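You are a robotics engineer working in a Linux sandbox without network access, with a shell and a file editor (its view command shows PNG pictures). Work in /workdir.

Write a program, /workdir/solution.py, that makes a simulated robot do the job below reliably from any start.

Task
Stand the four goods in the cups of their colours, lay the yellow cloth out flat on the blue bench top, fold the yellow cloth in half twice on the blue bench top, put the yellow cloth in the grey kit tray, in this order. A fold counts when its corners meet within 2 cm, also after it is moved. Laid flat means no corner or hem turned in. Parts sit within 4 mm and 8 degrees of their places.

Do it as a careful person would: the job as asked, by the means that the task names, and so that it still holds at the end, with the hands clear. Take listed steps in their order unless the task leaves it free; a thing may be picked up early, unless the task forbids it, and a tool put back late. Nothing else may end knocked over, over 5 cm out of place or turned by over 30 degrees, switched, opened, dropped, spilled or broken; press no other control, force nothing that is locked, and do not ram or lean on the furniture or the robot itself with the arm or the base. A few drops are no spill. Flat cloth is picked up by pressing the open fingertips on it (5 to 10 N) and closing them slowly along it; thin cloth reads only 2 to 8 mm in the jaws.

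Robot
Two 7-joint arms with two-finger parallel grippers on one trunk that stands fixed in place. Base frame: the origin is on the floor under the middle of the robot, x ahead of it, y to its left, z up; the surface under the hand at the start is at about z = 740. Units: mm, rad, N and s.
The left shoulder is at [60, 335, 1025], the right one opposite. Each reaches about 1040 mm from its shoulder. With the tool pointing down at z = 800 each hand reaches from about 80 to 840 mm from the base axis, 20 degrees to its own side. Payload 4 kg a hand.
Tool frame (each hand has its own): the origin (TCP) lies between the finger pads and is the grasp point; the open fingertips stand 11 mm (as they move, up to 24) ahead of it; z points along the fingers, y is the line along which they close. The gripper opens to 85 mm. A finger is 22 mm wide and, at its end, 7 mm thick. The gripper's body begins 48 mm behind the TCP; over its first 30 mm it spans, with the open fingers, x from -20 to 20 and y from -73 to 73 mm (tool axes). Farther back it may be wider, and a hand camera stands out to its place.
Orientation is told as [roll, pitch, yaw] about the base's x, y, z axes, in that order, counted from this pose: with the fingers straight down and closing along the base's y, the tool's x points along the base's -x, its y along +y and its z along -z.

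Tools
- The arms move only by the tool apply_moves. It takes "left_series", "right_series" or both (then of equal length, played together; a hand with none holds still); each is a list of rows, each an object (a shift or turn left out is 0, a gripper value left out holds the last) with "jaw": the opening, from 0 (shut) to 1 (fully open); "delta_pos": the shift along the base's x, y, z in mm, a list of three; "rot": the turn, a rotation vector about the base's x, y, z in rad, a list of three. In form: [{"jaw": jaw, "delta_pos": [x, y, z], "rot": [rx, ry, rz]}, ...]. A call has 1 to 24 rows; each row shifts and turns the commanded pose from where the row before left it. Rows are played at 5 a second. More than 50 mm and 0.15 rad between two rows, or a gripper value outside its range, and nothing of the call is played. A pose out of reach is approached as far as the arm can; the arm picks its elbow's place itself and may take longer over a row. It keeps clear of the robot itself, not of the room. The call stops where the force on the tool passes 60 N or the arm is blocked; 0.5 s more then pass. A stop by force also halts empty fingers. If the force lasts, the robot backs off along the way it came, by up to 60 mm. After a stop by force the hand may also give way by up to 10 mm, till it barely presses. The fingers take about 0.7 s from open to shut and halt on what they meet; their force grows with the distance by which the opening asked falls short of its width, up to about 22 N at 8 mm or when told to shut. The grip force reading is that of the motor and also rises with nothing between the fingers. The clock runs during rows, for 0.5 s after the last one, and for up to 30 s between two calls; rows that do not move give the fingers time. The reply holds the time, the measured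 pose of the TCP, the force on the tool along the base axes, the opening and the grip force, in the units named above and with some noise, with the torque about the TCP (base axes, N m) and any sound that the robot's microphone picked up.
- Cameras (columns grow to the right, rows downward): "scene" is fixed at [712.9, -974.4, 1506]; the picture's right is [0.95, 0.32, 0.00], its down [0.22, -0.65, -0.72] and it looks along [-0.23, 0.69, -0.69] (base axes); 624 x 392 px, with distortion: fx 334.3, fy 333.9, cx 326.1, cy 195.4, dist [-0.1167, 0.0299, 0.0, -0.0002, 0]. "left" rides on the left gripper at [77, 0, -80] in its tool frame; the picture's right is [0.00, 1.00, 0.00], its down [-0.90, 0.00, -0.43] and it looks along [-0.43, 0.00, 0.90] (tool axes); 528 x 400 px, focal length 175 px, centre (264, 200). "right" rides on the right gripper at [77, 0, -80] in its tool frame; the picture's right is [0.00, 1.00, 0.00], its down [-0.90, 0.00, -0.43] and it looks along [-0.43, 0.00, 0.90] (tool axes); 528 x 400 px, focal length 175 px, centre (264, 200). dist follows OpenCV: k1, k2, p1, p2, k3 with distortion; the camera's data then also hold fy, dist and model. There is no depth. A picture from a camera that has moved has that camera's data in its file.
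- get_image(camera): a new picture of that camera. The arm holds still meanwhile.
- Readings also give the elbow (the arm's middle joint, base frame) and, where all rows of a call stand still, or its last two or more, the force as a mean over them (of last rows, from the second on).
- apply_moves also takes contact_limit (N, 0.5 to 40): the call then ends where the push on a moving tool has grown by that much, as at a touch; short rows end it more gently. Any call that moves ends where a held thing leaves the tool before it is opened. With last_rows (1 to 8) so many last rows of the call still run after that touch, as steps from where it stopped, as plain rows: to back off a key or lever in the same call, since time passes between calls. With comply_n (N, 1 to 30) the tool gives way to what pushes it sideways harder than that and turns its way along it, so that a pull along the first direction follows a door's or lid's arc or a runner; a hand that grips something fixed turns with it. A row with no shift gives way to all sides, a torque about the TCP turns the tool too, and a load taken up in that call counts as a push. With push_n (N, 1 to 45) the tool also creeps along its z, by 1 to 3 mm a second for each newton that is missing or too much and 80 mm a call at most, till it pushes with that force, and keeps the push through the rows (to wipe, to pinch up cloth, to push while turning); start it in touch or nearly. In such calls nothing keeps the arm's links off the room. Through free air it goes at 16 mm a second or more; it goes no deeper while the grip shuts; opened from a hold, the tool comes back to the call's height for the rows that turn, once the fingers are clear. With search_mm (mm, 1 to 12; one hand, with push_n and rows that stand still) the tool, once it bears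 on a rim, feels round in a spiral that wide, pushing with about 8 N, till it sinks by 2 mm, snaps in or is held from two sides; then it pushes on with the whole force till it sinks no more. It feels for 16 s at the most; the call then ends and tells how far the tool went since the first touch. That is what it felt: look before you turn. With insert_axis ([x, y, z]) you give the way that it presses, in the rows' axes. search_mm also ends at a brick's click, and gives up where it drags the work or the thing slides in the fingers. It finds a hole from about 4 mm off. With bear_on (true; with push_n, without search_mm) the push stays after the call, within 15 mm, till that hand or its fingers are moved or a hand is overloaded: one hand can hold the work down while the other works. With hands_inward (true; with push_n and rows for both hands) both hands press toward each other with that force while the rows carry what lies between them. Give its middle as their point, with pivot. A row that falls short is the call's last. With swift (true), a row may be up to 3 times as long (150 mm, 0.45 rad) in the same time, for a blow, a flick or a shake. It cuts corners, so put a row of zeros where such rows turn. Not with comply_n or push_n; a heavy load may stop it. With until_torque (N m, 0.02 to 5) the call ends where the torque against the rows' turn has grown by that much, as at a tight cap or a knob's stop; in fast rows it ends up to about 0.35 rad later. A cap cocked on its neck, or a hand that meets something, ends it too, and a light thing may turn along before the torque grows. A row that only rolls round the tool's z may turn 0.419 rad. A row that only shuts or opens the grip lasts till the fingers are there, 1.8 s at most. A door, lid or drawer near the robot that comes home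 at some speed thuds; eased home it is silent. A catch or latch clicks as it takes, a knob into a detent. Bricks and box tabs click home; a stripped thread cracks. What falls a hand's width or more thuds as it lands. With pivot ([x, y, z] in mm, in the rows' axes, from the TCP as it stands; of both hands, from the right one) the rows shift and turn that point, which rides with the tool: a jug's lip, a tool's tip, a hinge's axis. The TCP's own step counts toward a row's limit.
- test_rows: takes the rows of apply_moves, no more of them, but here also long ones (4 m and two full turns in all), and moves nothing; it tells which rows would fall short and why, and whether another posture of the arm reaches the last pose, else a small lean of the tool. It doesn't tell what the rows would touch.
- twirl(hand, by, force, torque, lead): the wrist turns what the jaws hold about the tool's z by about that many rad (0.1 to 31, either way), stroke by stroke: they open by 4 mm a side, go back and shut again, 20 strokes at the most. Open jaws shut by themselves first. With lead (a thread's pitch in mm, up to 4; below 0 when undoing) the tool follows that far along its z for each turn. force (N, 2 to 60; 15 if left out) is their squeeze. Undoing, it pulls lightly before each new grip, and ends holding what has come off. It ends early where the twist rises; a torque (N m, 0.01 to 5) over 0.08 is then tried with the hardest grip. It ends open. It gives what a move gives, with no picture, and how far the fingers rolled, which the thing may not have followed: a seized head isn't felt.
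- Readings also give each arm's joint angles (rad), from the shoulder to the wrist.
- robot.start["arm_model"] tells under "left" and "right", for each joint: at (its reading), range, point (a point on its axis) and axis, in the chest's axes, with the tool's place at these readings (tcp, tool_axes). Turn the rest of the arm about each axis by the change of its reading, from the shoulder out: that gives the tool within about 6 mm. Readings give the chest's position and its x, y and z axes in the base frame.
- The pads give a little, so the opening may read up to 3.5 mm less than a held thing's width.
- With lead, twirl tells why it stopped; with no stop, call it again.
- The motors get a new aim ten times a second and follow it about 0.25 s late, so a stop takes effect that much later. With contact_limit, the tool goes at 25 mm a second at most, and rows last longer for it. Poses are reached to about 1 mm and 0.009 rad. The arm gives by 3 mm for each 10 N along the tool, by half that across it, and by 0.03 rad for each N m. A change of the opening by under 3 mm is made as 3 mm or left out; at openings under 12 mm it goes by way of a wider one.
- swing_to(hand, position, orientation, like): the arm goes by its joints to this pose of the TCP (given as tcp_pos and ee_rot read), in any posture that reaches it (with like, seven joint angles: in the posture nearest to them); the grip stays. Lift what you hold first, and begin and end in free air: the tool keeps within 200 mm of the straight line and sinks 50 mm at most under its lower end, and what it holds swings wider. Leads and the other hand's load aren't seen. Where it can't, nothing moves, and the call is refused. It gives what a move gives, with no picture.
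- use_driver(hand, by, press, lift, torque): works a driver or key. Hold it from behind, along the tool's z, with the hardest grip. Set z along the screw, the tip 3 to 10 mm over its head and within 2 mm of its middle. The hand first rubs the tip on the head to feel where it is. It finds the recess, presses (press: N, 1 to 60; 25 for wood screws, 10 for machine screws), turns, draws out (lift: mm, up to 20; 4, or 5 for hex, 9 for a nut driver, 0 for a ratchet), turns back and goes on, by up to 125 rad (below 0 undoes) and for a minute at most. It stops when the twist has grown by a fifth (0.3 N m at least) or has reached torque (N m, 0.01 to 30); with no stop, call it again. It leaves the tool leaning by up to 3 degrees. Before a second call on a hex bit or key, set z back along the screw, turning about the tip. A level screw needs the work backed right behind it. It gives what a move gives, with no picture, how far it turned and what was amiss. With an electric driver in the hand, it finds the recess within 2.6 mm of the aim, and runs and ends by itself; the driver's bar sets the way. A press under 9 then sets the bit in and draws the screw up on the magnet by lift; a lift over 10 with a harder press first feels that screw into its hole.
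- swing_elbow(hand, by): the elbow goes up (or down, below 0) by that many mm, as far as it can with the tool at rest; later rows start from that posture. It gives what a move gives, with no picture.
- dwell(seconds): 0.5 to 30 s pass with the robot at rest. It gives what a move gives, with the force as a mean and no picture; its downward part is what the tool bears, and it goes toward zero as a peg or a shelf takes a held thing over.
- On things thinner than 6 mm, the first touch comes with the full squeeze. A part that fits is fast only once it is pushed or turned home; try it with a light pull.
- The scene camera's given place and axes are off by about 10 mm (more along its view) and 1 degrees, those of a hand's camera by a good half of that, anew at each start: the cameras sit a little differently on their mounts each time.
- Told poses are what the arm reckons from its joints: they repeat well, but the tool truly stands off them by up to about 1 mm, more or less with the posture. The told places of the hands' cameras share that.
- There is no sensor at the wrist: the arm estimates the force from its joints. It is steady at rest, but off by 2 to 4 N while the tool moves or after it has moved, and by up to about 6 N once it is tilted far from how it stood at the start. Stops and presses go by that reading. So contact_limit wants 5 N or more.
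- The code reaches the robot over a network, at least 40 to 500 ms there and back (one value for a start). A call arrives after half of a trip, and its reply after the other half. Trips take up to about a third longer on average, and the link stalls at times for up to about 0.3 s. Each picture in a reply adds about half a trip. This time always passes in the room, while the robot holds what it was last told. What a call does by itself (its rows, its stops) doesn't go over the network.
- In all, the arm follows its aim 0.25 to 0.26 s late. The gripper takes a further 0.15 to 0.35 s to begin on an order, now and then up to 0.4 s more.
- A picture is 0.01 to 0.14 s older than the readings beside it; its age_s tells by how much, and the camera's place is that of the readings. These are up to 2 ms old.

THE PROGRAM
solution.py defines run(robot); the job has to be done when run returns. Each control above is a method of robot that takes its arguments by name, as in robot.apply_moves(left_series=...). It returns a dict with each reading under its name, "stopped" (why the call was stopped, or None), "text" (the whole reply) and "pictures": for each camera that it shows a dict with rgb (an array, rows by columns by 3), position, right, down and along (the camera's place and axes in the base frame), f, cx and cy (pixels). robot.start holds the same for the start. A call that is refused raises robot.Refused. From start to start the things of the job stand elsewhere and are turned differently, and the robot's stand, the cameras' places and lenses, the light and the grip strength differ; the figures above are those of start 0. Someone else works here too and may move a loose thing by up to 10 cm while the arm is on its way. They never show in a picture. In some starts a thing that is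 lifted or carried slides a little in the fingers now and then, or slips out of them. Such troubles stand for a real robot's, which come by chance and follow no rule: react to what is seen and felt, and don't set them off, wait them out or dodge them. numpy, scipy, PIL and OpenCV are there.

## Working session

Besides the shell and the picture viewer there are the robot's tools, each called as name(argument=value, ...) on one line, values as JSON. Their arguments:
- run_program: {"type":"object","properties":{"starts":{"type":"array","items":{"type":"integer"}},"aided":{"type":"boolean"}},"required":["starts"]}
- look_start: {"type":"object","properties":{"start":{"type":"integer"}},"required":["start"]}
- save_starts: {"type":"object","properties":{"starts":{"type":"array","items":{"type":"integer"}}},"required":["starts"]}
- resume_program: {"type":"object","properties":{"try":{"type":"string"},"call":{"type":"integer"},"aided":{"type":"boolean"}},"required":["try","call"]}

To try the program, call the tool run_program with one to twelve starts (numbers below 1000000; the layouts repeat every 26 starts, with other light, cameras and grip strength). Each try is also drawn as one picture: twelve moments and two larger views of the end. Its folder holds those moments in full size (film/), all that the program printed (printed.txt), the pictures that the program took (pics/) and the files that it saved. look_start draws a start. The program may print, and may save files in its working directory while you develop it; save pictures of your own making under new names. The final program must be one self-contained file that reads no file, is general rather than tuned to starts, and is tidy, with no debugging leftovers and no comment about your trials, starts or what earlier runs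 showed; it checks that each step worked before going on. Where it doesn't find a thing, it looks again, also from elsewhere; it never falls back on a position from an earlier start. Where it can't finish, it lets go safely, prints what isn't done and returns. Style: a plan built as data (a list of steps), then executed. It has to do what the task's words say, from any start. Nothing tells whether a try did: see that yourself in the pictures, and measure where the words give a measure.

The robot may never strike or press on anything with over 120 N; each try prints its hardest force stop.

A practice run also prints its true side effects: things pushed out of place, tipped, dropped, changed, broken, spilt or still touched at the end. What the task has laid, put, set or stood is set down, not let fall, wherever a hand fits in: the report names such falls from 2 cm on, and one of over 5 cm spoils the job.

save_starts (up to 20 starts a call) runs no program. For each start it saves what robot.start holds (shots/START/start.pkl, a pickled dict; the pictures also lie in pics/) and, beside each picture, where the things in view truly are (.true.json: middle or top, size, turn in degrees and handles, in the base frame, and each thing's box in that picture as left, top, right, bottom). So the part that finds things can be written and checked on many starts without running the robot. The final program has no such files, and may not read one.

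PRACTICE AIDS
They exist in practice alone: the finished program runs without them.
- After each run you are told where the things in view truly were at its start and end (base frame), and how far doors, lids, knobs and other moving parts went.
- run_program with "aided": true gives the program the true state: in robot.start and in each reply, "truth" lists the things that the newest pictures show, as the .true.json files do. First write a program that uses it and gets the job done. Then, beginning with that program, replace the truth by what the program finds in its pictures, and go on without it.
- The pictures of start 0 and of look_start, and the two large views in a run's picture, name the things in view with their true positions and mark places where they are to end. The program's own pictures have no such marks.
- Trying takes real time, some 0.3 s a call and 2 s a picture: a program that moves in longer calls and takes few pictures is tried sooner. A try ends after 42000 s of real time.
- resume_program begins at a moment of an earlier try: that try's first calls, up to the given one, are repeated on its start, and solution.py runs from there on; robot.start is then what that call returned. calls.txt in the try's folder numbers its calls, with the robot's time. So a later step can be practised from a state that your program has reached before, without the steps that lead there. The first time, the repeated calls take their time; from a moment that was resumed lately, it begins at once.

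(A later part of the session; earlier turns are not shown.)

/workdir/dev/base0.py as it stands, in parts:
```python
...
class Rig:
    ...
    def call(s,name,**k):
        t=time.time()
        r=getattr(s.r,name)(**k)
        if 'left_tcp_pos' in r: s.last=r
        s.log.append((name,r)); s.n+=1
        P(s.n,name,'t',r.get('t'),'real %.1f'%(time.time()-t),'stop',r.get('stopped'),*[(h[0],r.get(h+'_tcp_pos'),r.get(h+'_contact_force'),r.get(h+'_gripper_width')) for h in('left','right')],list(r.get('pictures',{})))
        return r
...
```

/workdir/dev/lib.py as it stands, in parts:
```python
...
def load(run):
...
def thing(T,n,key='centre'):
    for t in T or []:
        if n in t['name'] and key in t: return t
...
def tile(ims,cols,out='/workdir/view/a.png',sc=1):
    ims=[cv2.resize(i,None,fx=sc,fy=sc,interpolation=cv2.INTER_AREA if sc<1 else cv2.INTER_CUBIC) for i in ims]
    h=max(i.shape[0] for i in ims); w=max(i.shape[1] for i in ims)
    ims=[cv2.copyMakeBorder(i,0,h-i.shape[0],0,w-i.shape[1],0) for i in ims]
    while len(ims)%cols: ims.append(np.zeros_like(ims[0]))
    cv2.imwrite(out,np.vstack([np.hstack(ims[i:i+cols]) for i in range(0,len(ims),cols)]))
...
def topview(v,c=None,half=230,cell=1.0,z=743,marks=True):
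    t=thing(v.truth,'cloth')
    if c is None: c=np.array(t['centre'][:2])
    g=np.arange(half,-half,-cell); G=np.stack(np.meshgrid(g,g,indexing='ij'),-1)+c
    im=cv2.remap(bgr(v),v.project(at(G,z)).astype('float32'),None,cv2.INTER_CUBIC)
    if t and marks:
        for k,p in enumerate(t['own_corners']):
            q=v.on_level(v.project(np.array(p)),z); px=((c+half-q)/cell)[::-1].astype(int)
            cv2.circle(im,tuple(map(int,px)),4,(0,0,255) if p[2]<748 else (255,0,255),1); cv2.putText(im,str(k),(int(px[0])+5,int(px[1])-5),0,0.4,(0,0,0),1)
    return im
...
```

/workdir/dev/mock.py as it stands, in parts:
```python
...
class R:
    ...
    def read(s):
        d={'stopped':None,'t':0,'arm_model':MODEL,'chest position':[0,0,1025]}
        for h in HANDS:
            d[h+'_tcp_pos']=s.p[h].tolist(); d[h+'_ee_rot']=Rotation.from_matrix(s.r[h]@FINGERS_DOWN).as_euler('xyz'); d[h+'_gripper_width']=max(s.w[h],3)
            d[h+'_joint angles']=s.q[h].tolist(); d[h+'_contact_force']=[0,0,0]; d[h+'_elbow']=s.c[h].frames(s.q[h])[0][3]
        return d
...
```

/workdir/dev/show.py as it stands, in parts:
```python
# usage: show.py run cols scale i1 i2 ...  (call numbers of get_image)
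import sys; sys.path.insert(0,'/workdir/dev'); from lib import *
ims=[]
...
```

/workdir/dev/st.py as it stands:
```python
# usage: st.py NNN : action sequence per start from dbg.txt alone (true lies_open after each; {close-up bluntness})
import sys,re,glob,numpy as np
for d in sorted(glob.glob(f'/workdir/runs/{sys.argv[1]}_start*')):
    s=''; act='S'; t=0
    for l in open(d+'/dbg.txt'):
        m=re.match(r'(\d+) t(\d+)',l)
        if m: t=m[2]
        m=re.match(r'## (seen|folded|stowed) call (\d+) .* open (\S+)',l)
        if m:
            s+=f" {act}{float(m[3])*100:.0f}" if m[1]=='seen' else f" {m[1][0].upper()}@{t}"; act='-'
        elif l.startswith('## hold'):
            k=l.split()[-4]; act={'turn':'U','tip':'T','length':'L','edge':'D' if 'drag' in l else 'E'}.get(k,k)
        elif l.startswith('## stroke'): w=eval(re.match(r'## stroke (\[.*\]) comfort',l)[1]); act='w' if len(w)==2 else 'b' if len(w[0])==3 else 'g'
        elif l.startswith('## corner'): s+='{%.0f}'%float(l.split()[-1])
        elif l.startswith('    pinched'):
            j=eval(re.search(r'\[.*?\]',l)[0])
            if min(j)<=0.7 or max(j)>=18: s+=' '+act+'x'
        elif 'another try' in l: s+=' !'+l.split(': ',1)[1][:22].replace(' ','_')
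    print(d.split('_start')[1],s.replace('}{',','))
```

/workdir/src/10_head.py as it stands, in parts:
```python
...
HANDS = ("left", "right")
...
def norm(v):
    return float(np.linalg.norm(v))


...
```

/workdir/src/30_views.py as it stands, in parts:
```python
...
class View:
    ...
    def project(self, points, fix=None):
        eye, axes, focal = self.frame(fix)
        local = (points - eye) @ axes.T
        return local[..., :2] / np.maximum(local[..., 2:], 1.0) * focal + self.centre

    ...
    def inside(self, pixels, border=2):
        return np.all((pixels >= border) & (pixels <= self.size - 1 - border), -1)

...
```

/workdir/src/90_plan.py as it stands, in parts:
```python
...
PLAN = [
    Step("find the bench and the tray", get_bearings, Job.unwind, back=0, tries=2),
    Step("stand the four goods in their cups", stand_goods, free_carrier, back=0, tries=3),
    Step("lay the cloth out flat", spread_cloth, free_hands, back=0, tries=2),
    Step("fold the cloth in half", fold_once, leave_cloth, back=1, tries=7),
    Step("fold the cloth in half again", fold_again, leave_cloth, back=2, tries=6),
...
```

```bash
cd /workdir
dev/rr.sh 093 4 0.7 | cut -c1-60; cat src/50_job.py
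```

```text
## folded call 5 [[249, -161, 741], [259, 153, 741], [245, 1
    size? 0.50 [-2.41  0.62 -0.16  5.7 ] [4.86 5.96 0.26 5.6
## turned call 16 [[620, 52, 741], [331, 166, 741], [320, 15
    size? 0.50 [-2.55  0.86 -0.38  3.51] [8.41 3.89 0.85 1.4
## turned call 26 [[494, 96, 741], [203, 206, 737], [192, 19
    size? 0.50 [-0.25  0.46 -3.11  8.29] [5.15 4.76 1.31 1.7
## res under call 33 rel [[2, -32, -13], [293, -142, -9], [-
    fed 14.81 14.30 [2.57 1.07]
## res fed call 40 rel [[-7, -32, -14], [-22, -36, -11], [28
## res taken call 42 rel [[280, -116, -3], [276, -112, 8], [
    pinched [2.0] [748]
## res pinched call 46 rel [[280, -116, -3], [276, -112, 8],
## res down call 54 rel [[10, -26, -13], [6, -22, -3], [1, -
## res down call 58 rel [[10, -26, -13], [6, -22, -3], [1, -
## folded call 66 [[481, 101, 741], [474, 107, 757], [470, 9
    size? 0.25 [-0.39  0.09  5.13 11.4 ] [1.61 7.07 3.36 3.9
    size? 0.25 [-0.39  0.09  5.13 11.4 ] [1.61 7.07 3.36 3.9
## turned call 74 [[325, 194, 741], [330, 201, 755], [320, 2
    size? 0.25 [-2.16  1.67  5.83 12.4 ] [2.85 6.82 2.95 3.0
## turned call 88 [[199, 189, 736], [202, 194, 754], [192, 2
    size? 0.26 [-2.69  0.94 10.47 17.4 ] [0.64 8.82 5.12 4.3
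## res under call 96 rel [[-2, -49, -2], [-9, -39, 2], [-2, 
    fed 16.81 12.79 [-2.79  0.52]
## res fed call 103 rel [[-14, -43, -7], [-22, -33, -7], [-1
## res taken call 105 rel [[-14, -17, 12], [-14, -17, 13], [
## res hanging call 111 rel [[9, 12, 21], [9, 13, 22], [8, 1
## res down call 114 rel [[-10, 16, 18], [-8, 19, 19], [-9, 
## stowed call 121 [[304, -234, 758], [296, -222, 745], [295
    size? 0.25 [-45.04   7.34  17.38  23.73] [ 4.44  1.75 17
## Could not exp: the folds are uneven.
## Not done: exp.
# ---------------------------------------------------------------- what the robot knows, and looking around

def hand_boxes(opening):
    """The hand as boxes in tool axes: their middles and half sizes."""
    tip, half = fingertip(opening), opening / 2
    spans = [((-20, 20), (-max(half + 31, 58), max(half + 31, 58)), (-78, -48)),    # body
             ((-42, 42), (-62, 62), (-105, -78)),
             ((-62, 46), (-46, 46), (-330, -105)),                                # wrist
             ((35, 108), (-16, 16), (-112, -62)),                                 # camera
             ((35, 95), (-48, 48), (-180, -120))]
    for s in (-1, 1):
        spans += [((-11, 11), sorted((s * half, s * (half + 9))), (tip - 22, tip)),
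                  ((-13, 13), sorted((s * half, s * (half + 17))), (tip - 42, tip - 22)),
                  ((-20, 20), sorted((s * half, s * (half + 31))), (-48, tip - 42))]
    spans = np.array(spans, float)
    return spans.mean(2), (spans[..., 1] - spans[..., 0]) / 2


def hand_corners(pose):
    middles, halves = hand_boxes(pose.jaw)
    signs = np.array(list(itertools.product((-1, 1), repeat=3)))
    return pose.pos + (middles[:, None] + halves[:, None] * signs).reshape(-1, 3) @ pose.rot.T


def hand_gap(pose, points, boxes=slice(None)):
    """The least distance from the hand to any of the points."""
    if not len(points):
        return 99.0
    middles, halves = hand_boxes(pose.jaw)
    over = np.abs(((points - pose.pos) @ pose.rot)[:, None] - middles[boxes]) - halves[boxes]
    return float((np.linalg.norm(np.maximum(over, 0), axis=2) + np.minimum(over.max(2), 0)).min())


TRAVEL_Z = BENCH_Z + 135  # fingertips at this height pass over every good


def above(pose, z=TRAVEL_Z):
    """The pose raised until the lowest part of the hand is at z."""
    return pose._replace(pos=pose.pos + UP * (z - hand_corners(pose)[:, 2].min()))


class Job:
    """The robot together with all that it has found out."""

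    def __init__(self, robot):
        self.robot, self.arms = robot, Arms(robot)
        self.cameras, self.views = {}, []
        for hand in HANDS:
            picture = robot.start["pictures"][hand]
            self.cameras[hand] = Camera(picture, self.arms.pos(hand))
            self.cameras[hand].balance(picture)
            self.views.append(View(hand, self.cameras[hand], picture, self.arms.pos(hand)))
        self.bench = self.tray = None
        self.goods, self.load = {}, None
        self.seated, self.lost, self.upset = set(), set(), set()    # colours of goods
        self.heap = np.zeros((0, 3))
        self.cloth = self.crease = None      # the cloth's outline, and the side of it that is its last fold
        self.cloth_place = np.array([500.0, 200.0])
        self.overhang = False                # whether held cloth may hang beyond the bench's edge
        self.missed_folds = 0

    def look(self, hand):
        picture = self.robot.get_image(camera=hand)["pictures"][hand]
        self.views = self.views[-15:] + [View(hand, self.cameras[hand], picture, self.arms.pos(hand))]
        return self.views[-1]

    def pose(self, hand):
        return Pose(self.arms.pos(hand), self.arms.rot(hand), self.arms.opening(hand))

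    def go(self, *legs, **options):
        """Move, and treat any stop as trouble."""
        stopped = self.arms.move(*legs, **options)
        if stopped:
            raise Trouble(stopped)

    def draw_back(self, leg):
        """Move open hands off the cloth; that it leaves them on the way is no trouble."""
        if self.arms.move(leg):
            self.go(leg)

    def rise(self, hand):
        """A leg straight up to where the hand passes over all goods, if it is not there yet."""
        here = self.pose(hand)
        return {hand: Pose(at(here.pos, max(here.pos[2], above(here).pos[2])))}

    def travel(self, hand, goal):
        """Legs that take the empty hand over everything to a pose above the goods."""
        start = self.rise(hand)[hand].pos
        path = self.arms.trace([{hand: Pose(start)}, {hand: goal}])[hand]
        lowest = min(hand_corners(pose._replace(jaw=goal.jaw))[:, 2].min() for pose in path if pose.pos[2] > start[2] - 1 or pose.jaw is not None)
        extra = UP * max(0.0, TRAVEL_Z - 5 - lowest)
        return [{hand: Pose(start + extra)}, {hand: goal._replace(pos=goal.pos + extra)}, {hand: goal}]

    def shift(self, goals):
        """Take both hands over the goods to their goals: together, or one after the other if that keeps the arms apart."""
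        def gap(legs):
            path = self.arms.trace(legs)
            return min(15.0, *(arm_gap(dict(zip(HANDS, poses))) for poses in zip(path["left"][1:], path["right"][1:])))

        rise = {**self.rise("left"), **self.rise("right")}
        orders = [[goals]] + [[{hand: goals[hand]} for hand in order] for order in itertools.permutations(HANDS)]
        self.go(*max(([rise] + legs for legs in orders), key=gap), {})

    def unwind(self):
        """Lift each empty hand whose arm has fallen short of a pose, been blocked or bent its wrist the wrong way,
        and swing that arm back to how it stood at first."""
        start = self.robot.start
        for hand in sorted(self.arms.cramped):
            self.arms.move({hand: Pose(at(self.arms.pos(hand), max(self.arms.pos(hand)[2], TRAVEL_Z + 80)))})
            if self.arms.pos(hand)[2] > TRAVEL_Z + 60:
                with contextlib.suppress(Trouble):
                    self.arms.call("swing_to", hand=hand, position=list(start[hand + "_tcp_pos"]),
                                   orientation=list(start[hand + "_ee_rot"]), like=list(start[hand + "_joint angles"]))
        self.arms.cramped.clear()

    def look_from(self, hand, pose):
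        self.go(*self.travel(hand, pose), {})
        return self.look(hand)

    def wall_gap(self, pose):
        """The least distance from the hand to the walls behind and left of the bench."""
        return float(self.bench.margins(hand_corners(pose))[:, [1, 3]].min())

    def obstacles(self, without=None):
        """Points on the tray and on the goods."""
        ahead, left = (np.linspace(-half, half, int(half / 4)) for half in TRAY_HALF)
        rim = [self.tray.point(u, v) for u in ahead for v in left[[0, -1]]]
        rim += [self.tray.point(u, v) for u in (ahead[0], CUP_ROW - 35, ahead[-1]) for v in left]
        cups = [self.tray.cup(colour) + (radius + 2) * circle(16) for colour, (_, radius) in CUPS.items()]
        goods = [placing.cloud() for colour, placing in self.goods.items() if colour != without]
        return np.concatenate([at(rim, TRAY_RIM_Z), at(np.concatenate(cups), CUP_RIM_Z)] + goods)

    def resting(self, hand):
        """A pose high up at the hand's own side, out of the other hand's way."""
        y = min(self.bench.left - 190, 340.0) if hand == "left" else -400.0
        return Pose(np.array([400.0, y, 1080.0]), tool(SIDE[hand] * 1.2), JAW_MAX)


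def viewpoint(hand, xy, z, yaw, pitch=0.0):
    """A pose from which the hand's camera has xy well in view, drawn in until the arm reaches it."""
    rot = tool(yaw, pitch)
    pos = at(xy, z) + at(along(yaw), 0.0) * (77 - (z + 80 - BENCH_Z) * np.tan(0.36 - pitch))
    for _ in range(60):
        if ease(hand, pos, rot) > 0:
            break
        outward = unit(at(pos - SHOULDER[hand], 0.0))
        pos = pos + 10 * outward * (1 if norm((pos - SHOULDER[hand])[:2]) < 450 else -1)
    return Pose(pos, rot, JAW_MAX)


def facing(hand, xy, twist):
    """The yaw that points away from the hand's shoulder toward xy, twisted the way that its wrist turns."""
    return heading(xy - SHOULDER[hand][:2]) + SIDE[hand] * twist


def bench_tour(job, height=1020.0):
    """Pictures from above that together cover the bench."""
    bench = job.bench
    for hand, y in (("right", bench.right + 250), ("right", bench.right + 500), ("left", bench.left - 280)):
        for x in (bench.near + 180, bench.far - 150):
            xy = np.array([x, y])
            other = HANDS[hand == "left"]
            job.go({hand: Pose(at(job.arms.pos(hand), max(job.arms.pos(hand)[2], TRAVEL_Z + 40)))},
                   {hand: viewpoint(hand, xy, height, facing(hand, xy, 0.5)), other: job.resting(other)}, {})
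            yield job.look(hand)


def trace_heap(views, bench):
    """Points that are yellow in every picture that shows them."""
    grid = np.stack(np.meshgrid(np.arange(bench.near, bench.far, 12.0), np.arange(bench.right, bench.left, 12.0),
                                BENCH_Z + np.array([8.0, 30, 50, 70])), -1).reshape(-1, 3)
    yellow, bare = np.zeros(len(grid)), np.zeros(len(grid))
    for view in views:
        pixels = view.project(grid)
        yellow += view.inside(pixels) * sample(view.mask("yellow"), pixels)
        bare += view.inside(pixels) * sample(view.mask("blue"), pixels)
    return grid[(yellow > 1.5) & (bare < 0.5)]


def get_bearings(job):
    """Look at the cups and the bench's edges from several poses, and calibrate both cameras on them."""
    job.bench = rough_bench(job.views)
    job.arms.side_wall = job.bench.left
    found = next(filter(None, map(spot_cups, itertools.chain(job.views[-1:], bench_tour(job)))), None)
    if not found:
        raise Trouble("the tray's cups were not found")
    job.tray = found[0]
    for _ in range(3):
        cups = job.tray.point(CUP_ROW, 0)
        end = np.array([(job.bench.near + job.bench.far) / 2 - 60, job.bench.left - 230])
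        views = []
        for z, twist, pitch in ((1000, 0.25, 0.0), (880, 0.25, 0.25), (880, 1.6, 0.1), (880, 3.1, 0.1)):
            left = Pose(at([np.clip(end[0], 420, 600), min(end[1], 330)], z + 15), tool(twist + 0.4 * (twist < 3), 0.0), JAW_MAX)
            job.go({"right": viewpoint("right", cups, z, facing("right", cups, twist), pitch), "left": left}, {})
            views += [job.look(hand) for hand in HANDS]
        job.bench, job.tray, agreement = calibrate(views, job.cameras)
        if agreement > 0.85:
            job.arms.side_wall = job.bench.left
            job.heap = trace_heap(views, job.bench)
            if len(job.heap):
                job.cloth_place = job.heap[:, :2].mean(0)
            return
    raise Trouble("the cameras could not be calibrated")
```

View /workdir/view/a.png

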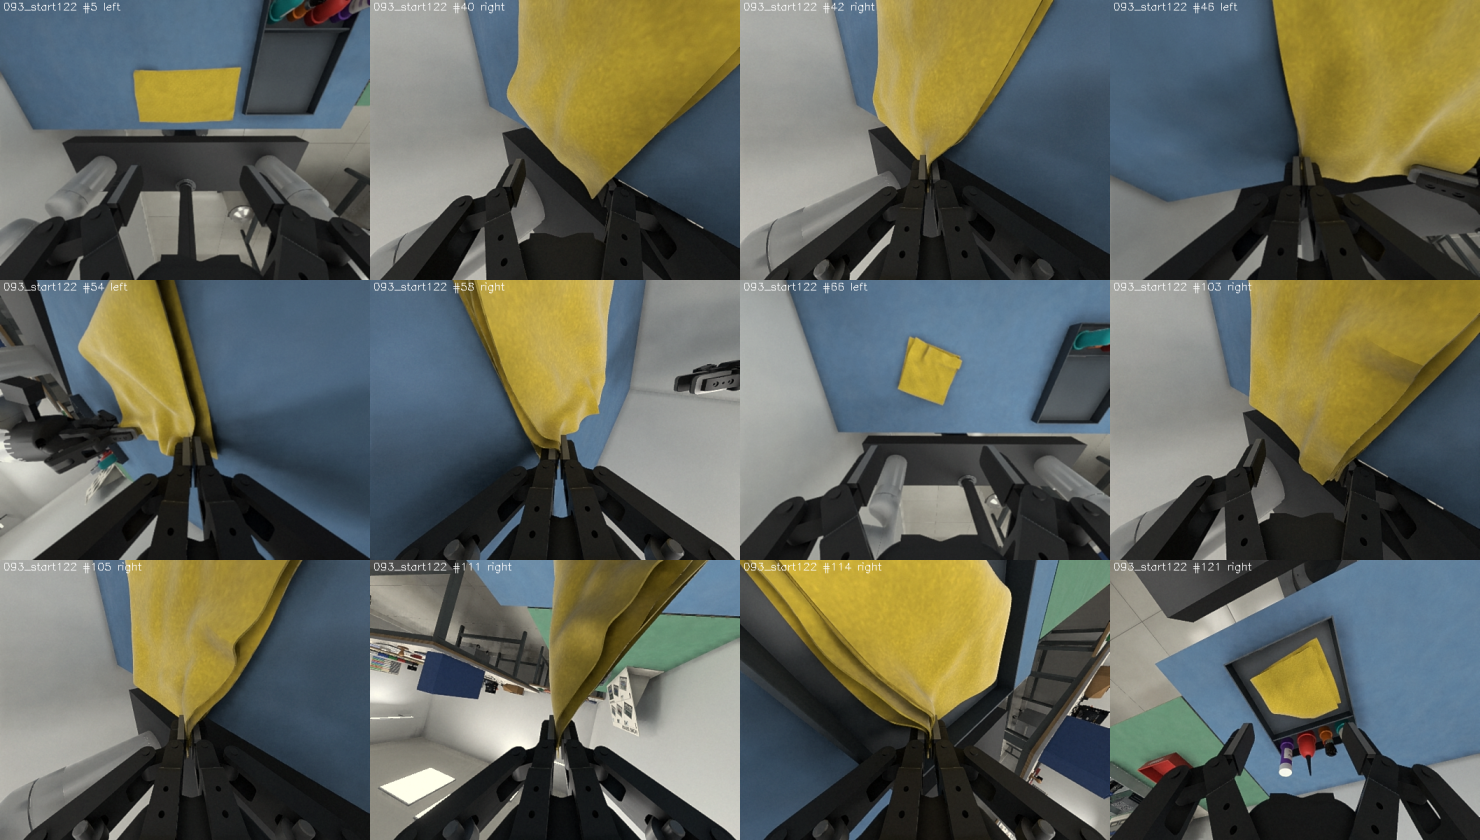

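```bash
cd /workdir && cat src/30_views.py && cat > dev/t_cv.py <<'E'
import sys; sys.path.insert(0,'/workdir/dev'); from lib import *
ims=[]
for d in sorted(glob.glob('/workdir/runs/*/log.pkl')):
    run=d.split('/')[-2]
    if int(run[:3])<30: continue
    try: L,cams,V=load(run)
    except Exception as e: continue
    for v in V:
        t=thing(v.truth,'cloth','own_corners')
        if not t: continue
        c=np.array(t['own_corners']); m=c.mean(0)
        if max(norm(p-m) for p in c)>30 or m[2]>765 or min(v.state[h+'_gripper_width'] for h in HANDS)<60: continue
        e=v.position-m
        if norm(e)>290 or not v.inside(v.project(m)[None],20)[0]: continue
        im=topview(v,m[:2],half=60,cell=0.6,z=c[:,2].min()+4); cv2.putText(im,f'{run[:3]}#{v.i} {e.round().astype(int)}',(2,12),0,0.38,(255,255,255),1); ims.append(im)
print(len(ims)); tile(ims[::max(1,len(ims)//32)][:35],7)
E
python3 dev/t_cv.py
```

```text
# ---------------------------------------------------------------- pictures

BENCH_COLOUR = np.array([88.0, 116.0, 142.0])
# Hue (degrees), half width of the hue band, least saturation.
HUES = {"red": (1, 12, 0.42), "orange": (24, 10, 0.45), "yellow": (52, 16, 0.3), "teal": (180, 15, 0.5),
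        "blue": (210, 12, 0.24), "purple": (263, 24, 0.38)}


def sample(image, pixels):
    """Bilinear values of a picture or mask at (column, row) positions."""
    where = [pixels[..., 1], pixels[..., 0]]
    if image.ndim == 3:
        return np.stack([sample(image[..., k], pixels) for k in range(image.shape[2])], -1)
    return map_coordinates(image, where, order=1, mode="nearest", output=np.float32)


def disc(radius):
    return cv2.getStructuringElement(cv2.MORPH_ELLIPSE, (2 * radius + 1, 2 * radius + 1))


class Camera:
    """A hand's camera: its told mount, its colour balance and the correction found by calibration
    (shift and turn in its own axes, and the relative error of the focal length)."""

    def __init__(self, picture, tcp):
        self.mount = np.array([picture[k] for k in ("right", "down", "along")]) @ (picture["position"] - tcp)
        self.fix = np.zeros(7)
        self.gain = np.ones(3, np.float32)

    def balance(self, picture):
        """Scale the colours so that the bench top gets its usual blue."""
        hsv = cv2.cvtColor(picture["rgb"].astype(np.float32) / 255, cv2.COLOR_RGB2HSV)
        bluish = (np.abs(hsv[..., 0] - 210) < 18) & (hsv[..., 1] > 0.17) & (hsv[..., 2] > 0.25)
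        if bluish.sum() > 2000:
            bluish &= hsv[..., 1] > 0.75 * np.percentile(hsv[..., 1][bluish], 90)
            self.gain = (BENCH_COLOUR / np.median(picture["rgb"][bluish], 0)).astype(np.float32)


class View:
    """One picture of a hand's camera with the pose it was taken from."""

    def __init__(self, hand, camera, picture, tcp):
        self.hand, self.camera, self.tcp = hand, camera, np.array(tcp, float)
        self.told_axes = np.array([picture[k] for k in ("right", "down", "along")], float)
        self.told_focal, self.centre = picture["f"], np.array([picture["cx"], picture["cy"]], float)
        rgb = picture["rgb"]
        if np.any(picture.get("dist", 0)):
            lens = np.array([[picture["f"], 0, picture["cx"]], [0, picture["fy"], picture["cy"]], [0, 0, 1]])
            square = lens.copy()
            square[1, 1] = picture["f"]
            rgb = cv2.undistort(rgb, lens, np.asarray(picture["dist"], float), None, square)
        self.rgb = rgb.astype(np.float32) * camera.gain / 255
        self.size = np.array(rgb.shape[1::-1])
        self._masks = {}

    def frame(self, fix=None):
        fix = self.camera.fix if fix is None else fix
        return (self.tcp + (self.camera.mount + fix[:3]) @ self.told_axes,
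                turn(-fix[3:6]) @ self.told_axes, self.told_focal * (1 + fix[6]))

    @property
    def eye(self):
        return self.frame()[0]

    def project(self, points, fix=None):
        eye, axes, focal = self.frame(fix)
        local = (points - eye) @ axes.T
        return local[..., :2] / np.maximum(local[..., 2:], 1.0) * focal + self.centre

    def on_level(self, pixels, z, fix=None):
        """Where the rays through pixels meet the level z."""
        eye, axes, focal = self.frame(fix)
        rays = at((np.asarray(pixels, float) - self.centre) / focal, 1.0) @ axes
        return eye[:2] + rays[..., :2] * ((z - eye[2]) / np.minimum(rays[..., 2], -0.02))[..., None]

    def inside(self, pixels, border=2):
        return np.all((pixels >= border) & (pixels <= self.size - 1 - border), -1)

    @cached_property
    def hsv(self):
        return cv2.cvtColor(cv2.GaussianBlur(self.rgb, (0, 0), 0.7), cv2.COLOR_RGB2HSV)

    def mask(self, colour):
        if colour not in self._masks:
            hue, width, least = HUES[colour]
            h, s, v = cv2.split(self.hsv)
            self._masks[colour] = ((np.abs((h - hue + 180) % 360 - 180) < width) & (s > least)
                                   & (v > (0.2 if colour == "blue" else 0.12))).astype(np.uint8)
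        return self._masks[colour]

    @cached_property
    def backdrop(self):
        """Mask of greys that are neither as dark as the fingers nor as light as a label."""
        _, s, v = cv2.split(self.hsv)
        return ((s < 0.3) & (v > 0.14) & (v < 0.5)).astype(np.uint8)

    def fill(self, points, grow=0):
        """Mask of the convex hull of points in space."""
        image = np.zeros(self.size[::-1], np.uint8)
        pixels = np.clip(self.project(points.reshape(-1, 3)), -4000, 4000)
        cv2.fillConvexPoly(image, cv2.convexHull(np.round(pixels * 8).astype(np.int32)), 1, shift=3)
        return cv2.dilate(image, disc(grow)) if grow else image

    def outline(self, mask):
        """Points on the border of a mask, moved to where the colour is half way between both sides,
        and their outward normals."""
        contours = cv2.findContours(mask, cv2.RETR_EXTERNAL, cv2.CHAIN_APPROX_NONE)[0]
        points = np.concatenate([c[:, 0] for c in contours if len(c) > 8] + [np.zeros((0, 2))]).astype(float)
        points = points[self.inside(points, 5)]
        soft = cv2.GaussianBlur(mask.astype(np.float32), (0, 0), 1.5)
        normals = -np.stack([sample(cv2.Sobel(soft, cv2.CV_32F, *k), points) for k in ((1, 0), (0, 1))], 1)
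        normals /= np.linalg.norm(normals, axis=1, keepdims=True) + 1e-6
        steps = np.linspace(-2.5, 3.5, 13)
        colours = sample(self.rgb, points[:, None] + steps[:, None] * normals[:, None])
        colours -= colours.mean(2, keepdims=True)
        contrast = colours[:, :2].mean(1) - colours[:, -2:].mean(1)
        share = np.einsum("nsk,nk->ns", colours - colours[:, -2:].mean(1, keepdims=True), contrast)
        share = np.clip(share / ((contrast ** 2).sum(1, keepdims=True) + 1e-6), 0, 1)
        return points + normals * (steps[0] - 0.25 + 0.5 * share.sum(1))[:, None], normals


def circle(count):
    angles = np.arange(count) * 2 * np.pi / count
    return np.stack([np.cos(angles), np.sin(angles)], 1)Traceback (most recent call last):
  File "/workdir/dev/t_cv.py", line 13, in <module>
    e=v.position-m
      ^^^^^^^^^^
AttributeError: 'View' object has no attribute 'position'
```

```bash
cd /workdir && sed -i 's/v.position-m/v.eye-m/' dev/t_cv.py && python3 dev/t_cv.py
```

```text
34
```

View /workdir/view/a.png

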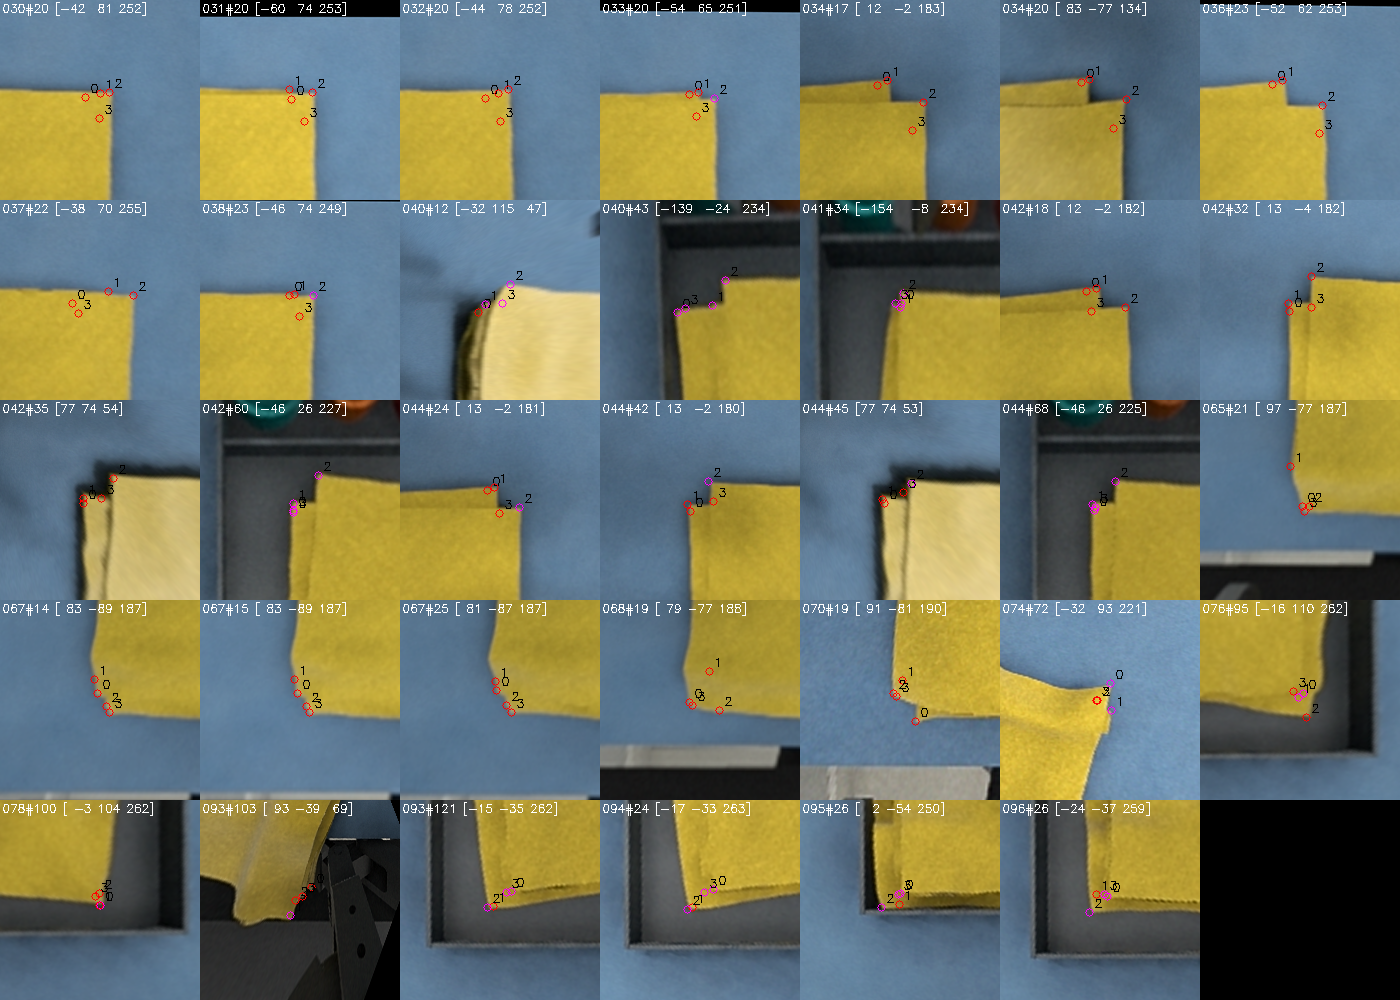

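```bash
cd /workdir && python3 - <<'E'
import re,glob,numpy as np,itertools
R1=[];R2=[]
for d in sorted(glob.glob('runs/097_start*')+glob.glob('runs/079_start*')):
    L=open(d+'/dbg.txt').read().split('\n')
    for i,l in enumerate(L):
        m=re.match(r'## (folded|stowed) call (\d+) (\[\[.*\]\]) (\[.*?\]) open (\S+)',l)
        if not m or 'size?' not in L[i+1]: continue
        c=np.array(eval(m[3]),float); D=sorted(eval(m[4]))
        s=re.sub(r'\s+',' ',L[i+1].replace('size?','')); s=re.sub(r'-?\d+\.\d*',lambda x:'%.0f'%float(x[0]),s[5:])
        if float(m[5])>0.38:
            pairs=[(0,1),(2,3)] if np.linalg.norm(c[0]-c[1])<100 else [(1,2),(3,0)]
            R1.append((max(abs(c[a,0]-c[b,0]) for a,b in pairs),D[1],d[5:8]+d[-3:],s))
        elif m[1]=='folded': R2.append((D[-1],d[5:8]+d[-3:],s))
for r in sorted(R1): print(*r)
for r in sorted(R2): print(*r)
E
```

```text
0.0 4 079140  [0 2 5 5] [6 6 1 0] 4
1.0 4 079127  [-12 -0 0 3] [6 2 5 8] 8
2.0 7 079120  [2 3 4 6] [8 1 1 2 ] 6
2.0 8 097131  [-1 3 3 4] [5 5 1 1] 4
2.0 9 079119  [-11 2 5 5] [5 2 5 5] 8
2.0 9 097136  [-1 1 -0 3] [7 6 1 2] 6
2.0 10 079118  [-14 1 2 6] [7 7 4 4] 8
2.0 13 079124  [1 2 3 5] [3 5 2 1 ] 3
2.0 14 097131  [2 3 0 4] [8 1 1 4 ] 7
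2.0 15 079120  [2 2 2 5] [5 0 1 6] 4
3.0 4 097141  [1 1 3 3] [5 1 2 5] 3
3.0 8 079123  [-2 2 3 5] [7 4 1 1] 5
3.0 10 097142  [-5 2 4 5] [4 8 0 3] 5
4.0 8 079121  [1 2 0 5] [6 7 0 1] 5
4.0 8 079140  [-0 1 1 6] [7 3 1 5] 19
4.0 11 079118  [-9 2 6 6] [7 1 4 5] 5
4.0 12 097139  [2 3 4 6] [4 3 1 2 ] 3
5.0 8 079125  [-3 2 4 7] [4 7 8 1] 5
5.0 12 097142  [-7 3 -0 3] [5 5 2 2] 4
5.0 13 097135  [-2 2 2 6] [5 9 4 1] 7
5.0 20 079117  [-2 2 1 5] [6 1 2 3 ] 4
6.0 10 079124  [-1 1 1 10] [9 7 1 1] 6
6.0 13 097135  [-3 1 2 4] [6 1 1 6] 4
6.0 20 097132  [-2 -1 4 5] [9 0 1 9] 7
7.0 11 079125  [2 2 3 5] [9 7 1 1 ] 6
7.0 12 079117  [-1 1 7 7] [10 8 2 7] 7
10.0 10 079126  [-1 2 3 5] [2 7 8 1] 5
10.0 16 079121  [-2 -0 5 12] [14 8 3 4] 9
11.0 15 097130  [-0 2 2 10] [14 2 1 6] 10
15.0 17 079122  [-2 1 -0 6] [5 6 0 6] 4
15.0 17 097139  [-0 3 -0 9] [ 7 1 0 11] 8
15.0 26 079121  [-9 4 6 8] [12 6 7 1] 8
18.0 18 097134  [-0 0 1 3] [5 8 1 1] 6
20.0 25 097138  [ 2 4 2 13] [14 10 1 1] 11
21.0 21 097133  [-3 5 2 5 ] [ 8 12 4 6] 8
26.0 28 097136  [ 7 13 -1 5 ] [14 6 3 1] 10
7 079140  [-13 -0 2 7] [5 1 2 7] 5
13 079123  [-1 3 6 6 ] [ 3 2 10 0] 7
15 079118  [-0 2 6 6] [2 5 4 3] 4
15 079125  [1 3 6 6] [4 4 1 4] 5
15 097141  [-4 0 6 10] [ 4 2 11 1 ] 9
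15 097142  [-1 1 5 7] [3 3 8 3] 7
16 097139  [ 2 6 6 15] [ 3 5 13 3] 11
17 079124  [-2 -0 1 8] [3 3 3 4] 3
17 079125  [0 2 6 9] [2 7 9 3] 7
18 079126  [1 4 5 7] [2 5 8 3 ] 6
18 097131  [-0 6 6 16] [ 2 7 19 2] 14
18 097135  [-2 4 7 20] [ 3 6 18 3] 12
19 079122  [1 1 3 6] [2 3 2 2 ] 2
19 079140  [1 1 4 7] [3 4 2 3] 3
20 079120  [1 3 7 10] [1 3 5 2] 4
20 097132  [-1 5 6 17] [ 2 3 14 3] 12
27 079118  [-1 3 3 6] [3 1 6 5 ] 5
29 097138  [-2 7 9 9] [ 3 18 1 2] 13
30 097131  [ 6 10 11 13 ] [ 4 5 29 2] 22
31 097133  [-1 4 6 23] [ 3 10 19 3] 16
36 097139  [-7 1 6 26] [ 5 6 26 3] 22
42 097135  [-11 -9 5 39] [ 4 12 18 3] 15
54 097134  [-4 7 10 42] [ 4 11 28 1] 23
70 079121  [-11 9 15 51] [ 2 34 15 3] 25
```

```bash
cd /workdir && cp -r src src_ctx22a && sed -n 1,60p src/40_scene.py && cat dev/mock2.py && python3 - <<'E'
import sys; sys.path.insert(0,'dev'); from lib import *
S=set()
for d in sorted(glob.glob('runs/*/job.pkl')):
    j=pickle.load(open(d,'rb')); n=int(d.split('_start')[1].split('/')[0])%26
    if n not in S: S.add(n); print(n,np.round(j['bench']).astype(int),np.round(j['tray'],2),end=' | ' if len(S)%2 else '\n')
E
```

```text
# ---------------------------------------------------------------- bench, tray and calibration

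TRAY_HALF = np.array([143.0, 108.0])     # along and across the tray
TRAY_FLOOR_Z, TRAY_RIM_Z, CUP_RIM_Z = BENCH_Z + 4, BENCH_Z + 30, BENCH_Z + 24
CUP_ROW, CLOTH_BAY = 106.0, -36.0        # along the tray, from its middle
# Place across the tray and radius of the middle of the rim.
CUPS = {"purple": (-81.1, 16.7), "red": (-24.1, 23.7), "orange": (28.9, 14.7), "teal": (78.9, 19.75)}


class Tray(namedtuple("Tray", "x y yaw")):
    def point(self, ahead, left):
        return np.array([self.x, self.y]) + ahead * along(self.yaw) + left * across(along(self.yaw))

    def local(self, points):
        return (np.asarray(points)[..., :2] - [self.x, self.y]) @ np.array([along(self.yaw), across(along(self.yaw))]).T

    def distance(self, points):
        """Level distance to the tray's outer wall, below 0 inside it."""
        over = np.abs(self.local(points)) - TRAY_HALF
        return np.linalg.norm(np.maximum(over, 0), axis=-1) + np.minimum(over.max(-1), 0)

    def cup(self, colour):
        return self.point(CUP_ROW, CUPS[colour][0])


class Bench(namedtuple("Bench", "near far right left")):
    def margins(self, points):
        """Distances to the four edges, above 0 on the bench."""
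        x, y = np.asarray(points)[..., 0], np.asarray(points)[..., 1]
        return np.stack([x - self.near, self.far - x, y - self.right, self.left - y], -1)


def spot_cups(view):
    """Search a whole picture for the row of cups. Returns the rough tray and the pixel of each cup seen."""
    cell, half = 2.0, 230
    origin = view.eye[:2] - cell * half
    grid = origin + cell * np.stack(np.meshgrid(*[np.arange(2 * half)] * 2), -1)
    pixels = view.project(at(grid, CUP_RIM_Z)).astype(np.float32)
    peaks = {}
    for colour, (_, radius) in CUPS.items():
        top = cv2.remap(view.mask(colour) * view.hsv[..., 2] ** 2, pixels, None, cv2.INTER_LINEAR)
        distance = cell * np.hypot(*np.mgrid[-15:16, -15:16])
        rim, hole = np.exp(-0.5 * ((distance - radius) / 2.0) ** 2), distance < 0.6 * radius
        match = cv2.filter2D(top, -1, (rim / rim.sum() - 0.7 * hole / hole.sum()).astype(np.float32))
        rows, columns = np.nonzero((match == cv2.dilate(match, disc(6))) & (match > 0.015))
        order = np.argsort(-match[rows, columns])[:5]
        peaks[colour] = [(grid[r, c], match[r, c]) for r, c in zip(rows[order], columns[order])]
    best, best_score = None, 0.0
    for first, second in itertools.combinations(CUPS, 2):
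        for (a, _), (b, _) in itertools.product(peaks[first], peaks[second]):
            step = (b - a) / (CUPS[second][0] - CUPS[first][0])
            if abs(norm(step) - 1) > 0.13:
                continue
            seen = {colour: (place, match) for colour in CUPS for place, match in peaks[colour]
                    if norm(a + step * (CUPS[colour][0] - CUPS[first][0]) - place) < 7}
            score = sum(np.sqrt(match) for _, match in seen.values())
            if len(seen) >= 3 and score > best_score:
                ahead = -across(unit(step))
                middle = a - step * CUPS[first][0] - CUP_ROW * ahead
                best_score = score
# kinematic dry run of the cloth stage with scripted outlines: catches code errors, reports reach and arm gaps
import sys,os; os.chdir('/tmp'); src=open('/workdir/solution.py').read(); exec(compile(src,'solution.py','exec'))
def poly(P):
    P=np.array(P,float); return Outline(np.concatenate([np.linspace(a,b,60,endpoint=False) for a,b in zip(P,np.roll(P,-1,0))]))
def rect(c,d,l,w): return poly([c+d*a*l/2+across(d)*b*w/2 for a,b in ((-1,-1),(1,-1),(1,1),(-1,1))])
import pickle; MODEL=pickle.load(open('/workdir/dev/ik.pkl','rb'))[0]
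class R:
    class Refused(Exception): pass
    def __init__(s):
        s.c={h:Chain(MODEL[h],[0,0,1025]) for h in HANDS}; s.q={h:s.c[h].at.copy() for h in HANDS}; s.swings=0
        s.p={h:s.c[h].tcp+[0,0,1025] for h in HANDS}; s.r={h:np.array(MODEL[h]['tool_axes']).T for h in HANDS}; s.w={h:85.0 for h in HANDS}; s.start=s.read(); s.worst={}; s.rows=0
    def read(s):
        d={'stopped':None,'t':0,'arm_model':MODEL,'chest position':[0,0,1025]}
        for h in HANDS:
            d[h+'_tcp_pos']=s.p[h].tolist(); d[h+'_ee_rot']=Rotation.from_matrix(s.r[h]@FINGERS_DOWN).as_euler('xyz'); d[h+'_gripper_width']=max(s.w[h],4)
            d[h+'_joint angles']=s.q[h].tolist(); d[h+'_contact_force']=[0,0,0]; d[h+'_elbow']=s.c[h].frames(s.q[h])[0][3]
        return d
    def settle(s,h):
        c=s.c[h]; Q=np.eye(3)
        for own in turn(c.axes*(s.q[h]-c.at)[:,None]): Q=Q@own
        Q=Q@np.array(MODEL[h]['tool_axes']).T; s.q[h]=c.after(s.q[h],dict(delta_pos=s.p[h]-c.frames(s.q[h])[2],rot=Rotation.from_matrix(s.r[h]@Q.T).as_rotvec()))
    def swing_elbow(s,hand,by):
        c=s.c[hand]; s.swings+=1
        for _ in range(200):
            P,A,t=c.frames(s.q[hand]); n=np.linalg.svd(np.c_[np.cross(A,t-P)/1000,A].T)[2][-1]*0.03
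            z=[c.frames(s.q[hand]+k*n)[0][3][2] for k in (0,1,-1)]; k=np.argmax(z)
            if k==0: break
            s.q[hand]=s.q[hand]+n*(0,1,-1)[k]
        s.settle(hand); return s.read()
    def swing_to(s,hand,**k):
        print(' SWING',hand,end=''); s.q[hand]=s.c[hand].at.copy(); s.p[hand]=s.c[hand].tcp+[0,0,1025]; s.r[hand]=np.array(MODEL[hand]['tool_axes']).T; return s.read()
    def apply_moves(s,**k):
        n=len(k.get('left_series') or k['right_series']); assert n<=24
        for i in range(n):
            s.rows+=1
            for h in HANDS:
                if h+'_series' in k:
                    row=k[h+'_series'][i]; assert norm(row['delta_pos'])<=50 and norm(row['rot'])<=0.15
                    s.p[h]=s.p[h]+row['delta_pos']; s.r[h]=turn(row['rot'])@s.r[h]; s.w[h]=row.get('jaw',s.w[h]/85)*85
                    s.q[h]=s.c[h].after(s.q[h],row); s.settle(h)
                a=posture(h,s.p[h],s.r[h]); q=s.q[h]; lim=np.minimum(q-s.c[h].ranges[:,0],s.c[h].ranges[:,1]-q)
                for key,v in (('span',735-a.span),('j%d'%(lim.argmin()+1),100*lim.min()+8),('q2',100*q[1]+12),('q6',100*q[5]-10),('wall',job.bench.left-s.c[h].frames(q)[0][3][1]-55),('low',hand_corners(Pose(s.p[h],s.r[h],s.w[h]))[:,2].min()-740)): s.worst[h[0]+key]=min(s.worst.get(h[0]+key,999),v)
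            g=arm_gap({h:Pose(s.p[h],s.r[h]) for h in HANDS})
            if g<s.worst.get('gap',999): s.GP=(s.p['left'].round(),s.p['right'].round())
            s.worst['gap']=min(s.worst.get('gap',999),arm_gap({h:Pose(s.p[h],s.r[h]) for h in HANDS}))
        return s.read()

def report(label):
    print(' ',label,{k:round(float(v)) for k,v in rob.worst.items() if v<(-35 if k=='rlow' else -8 if k=='llow' else 0 if k[1:]=='span' else 8 if k=='gap' else 15)} or '',f'sw{rob.swings}',rob.GP if rob.worst.get('gap',99)<8 else '',end=''); rob.worst.clear(); rob.swings=0
def debug(*a): pass
def note(*a): pass
def debug_tell(*a): pass
def debug_look(job,h,label):
    report(label)
    if os.environ.get('Q'): print(rob.q['right'].round(2))
C={}
_slide=plan_slide
def plan_slide(job,goals,angle):
    t=time.time(); g,path=_slide(job,goals,angle); C['c']=g-3*unit(g-C['c']); C['d']=along(heading(C['d'])+angle-0.04*np.sign(angle))
    if os.environ.get('Q'): print('slide',list(path[0]),g.round(),round(angle,2),max(slant(p) for q in path for p in q.values()),round(time.time()-t,2))
    return g,path
import time
_pa=press_along
def press_along(job,path):
    _pa(job,path)
    if job.arms.pos('right')[2]<800 and 'right' not in path[0]: C['c']=C['c']+0.9*(path[-1]['left'].pos-path[0]['left'].pos)[:2]
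def trace_cloth(view,level=0): return rect(C['c'],C['d'],157,C['l']),True
_leave=leave_corner
def leave_corner(job,rise):
    _leave(job,rise)
    if rise<10: a=-across(C['d']); C.update(c=C['c']+79*a,d=-a,l=157)
    else: C.update(c=job.tray.point(CLOTH_BAY,0),d=along(job.tray.yaw))
_ps=plan_stow
def plan_stow(job,sheet):
    L=_ps(job,sheet); P=[l['right'] for l in L]
    print(' [slope %.2f way %.2f ease %d roll %d clear %d]'%(slant(P[3]),heading(P[-1].rot[:2,2]),min(ease('right',p.pos,p.rot) for p in P),roll_room('right',P),clearance(job,P[3:])),end=''); return L
_tc=take_crease
def take_crease(job,sheet):
    _tc(job,sheet); print(' y0 %d lean %.2f'%(sheet.near_open[1],slant(job.pose('left'))),end='')
def find_tray(job): job.look_from('right',viewpoint('right',job.tray.point(53,0),1000,facing('right',job.tray.point(53,0),0.3),0.1))
Job.look=lambda s,h:None
for b,t in sorted(set(pickle.load(open('/workdir/dev/layouts.pkl','rb')))):
    rob=R(); job=Job.__new__(Job); job.robot=rob; job.arms=Arms(rob); job.bench=Bench(*b); job.arms.side_wall=b[3]
    job.goods={}; job.seated=set(GOODS); job.lost=set(); job.load=None; job.overhang=False; set_tray(job,Tray(*t))
    C.update(c=np.array([b[0]+95,max(t[1]+108+190,0) if t[2]==0 else 230.]),d=along(0.0),l=315); job.crease=C['d']; job.cloth_place=C['c']
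    print(int(b[0]),int(b[3]),end=''); look_at_cloth(job); rob.worst.clear(); rob.swings=0
    try: fold_again(job); report('F'); stow_cloth(job); job.shift(PARKED); report('S')
    except Trouble as e: print('TROUBLE',e,end='')
    print()
15 [ 317  895 -556  544] [ 515. -295.    0.] | 1 [ 415  993 -555  543] [ 613.88 -294.53   -0.  ]
2 [ 315  894 -554  544] [ 515.27 -294.99    0.  ] | 5 [ 416  994 -606  495] [ 614.7  -344.47   -0.  ]
6 [ 265  844 -556  544] [ 465.41 -295.15   -0.  ] | 7 [ 416  994 -456  641] [ 615.11 -195.21   -0.  ]
9 [ 267  845 -605  495] [ 465.29 -345.34    0.  ] | 11 [ 415  995 -554  543] [ 614.66 -293.74   -0.  ]
13 [ 365  943 -603  493] [ 564.99 -343.98   -0.  ] | 0 [ 267  844 -605  494] [ 465.26 -344.85    0.  ]
3 [ 365  943 -606  493] [ 564.73 -345.6     0.  ] | 4 [ 366  945 -605  493] [ 568.02 -347.55   -0.02]
8 [ 365  944 -555  546] [ 564.92 -294.91   -0.  ] | 12 [ 316  894 -454  645] [ 514.74 -194.4     0.  ]
14 [ 367  945 -555  544] [ 565.28 -295.65    0.  ] | 16 [ 216  794 -556  543] [ 415.16 -296.83   -0.  ]
10 [ 216  794 -554  544] [ 366.12 -108.13   -1.46] | 17 [ 315  895 -605  494] [ 515.82 -345.59    0.  ]
18 [ 216  794 -555  543] [ 415.32 -295.61    0.  ] | 19 [ 416  995 -605  493] [ 615.12 -345.25   -0.  ]
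20 [ 317  894 -606  493] [ 515.26 -345.2     0.01] | 21 [ 416  994 -554  544] [ 614.93 -294.62    0.  ]
22 [ 367  943 -504  593] [ 605.23 -255.7     0.13] | 23 [ 214  793 -554  544] [ 414.67 -294.77    0.  ]
24 [ 217  794 -556  543] [ 415.08 -295.75    0.  ] | 25 [ 216  795 -555  543] [ 414.67 -294.71   -0.  ]
```

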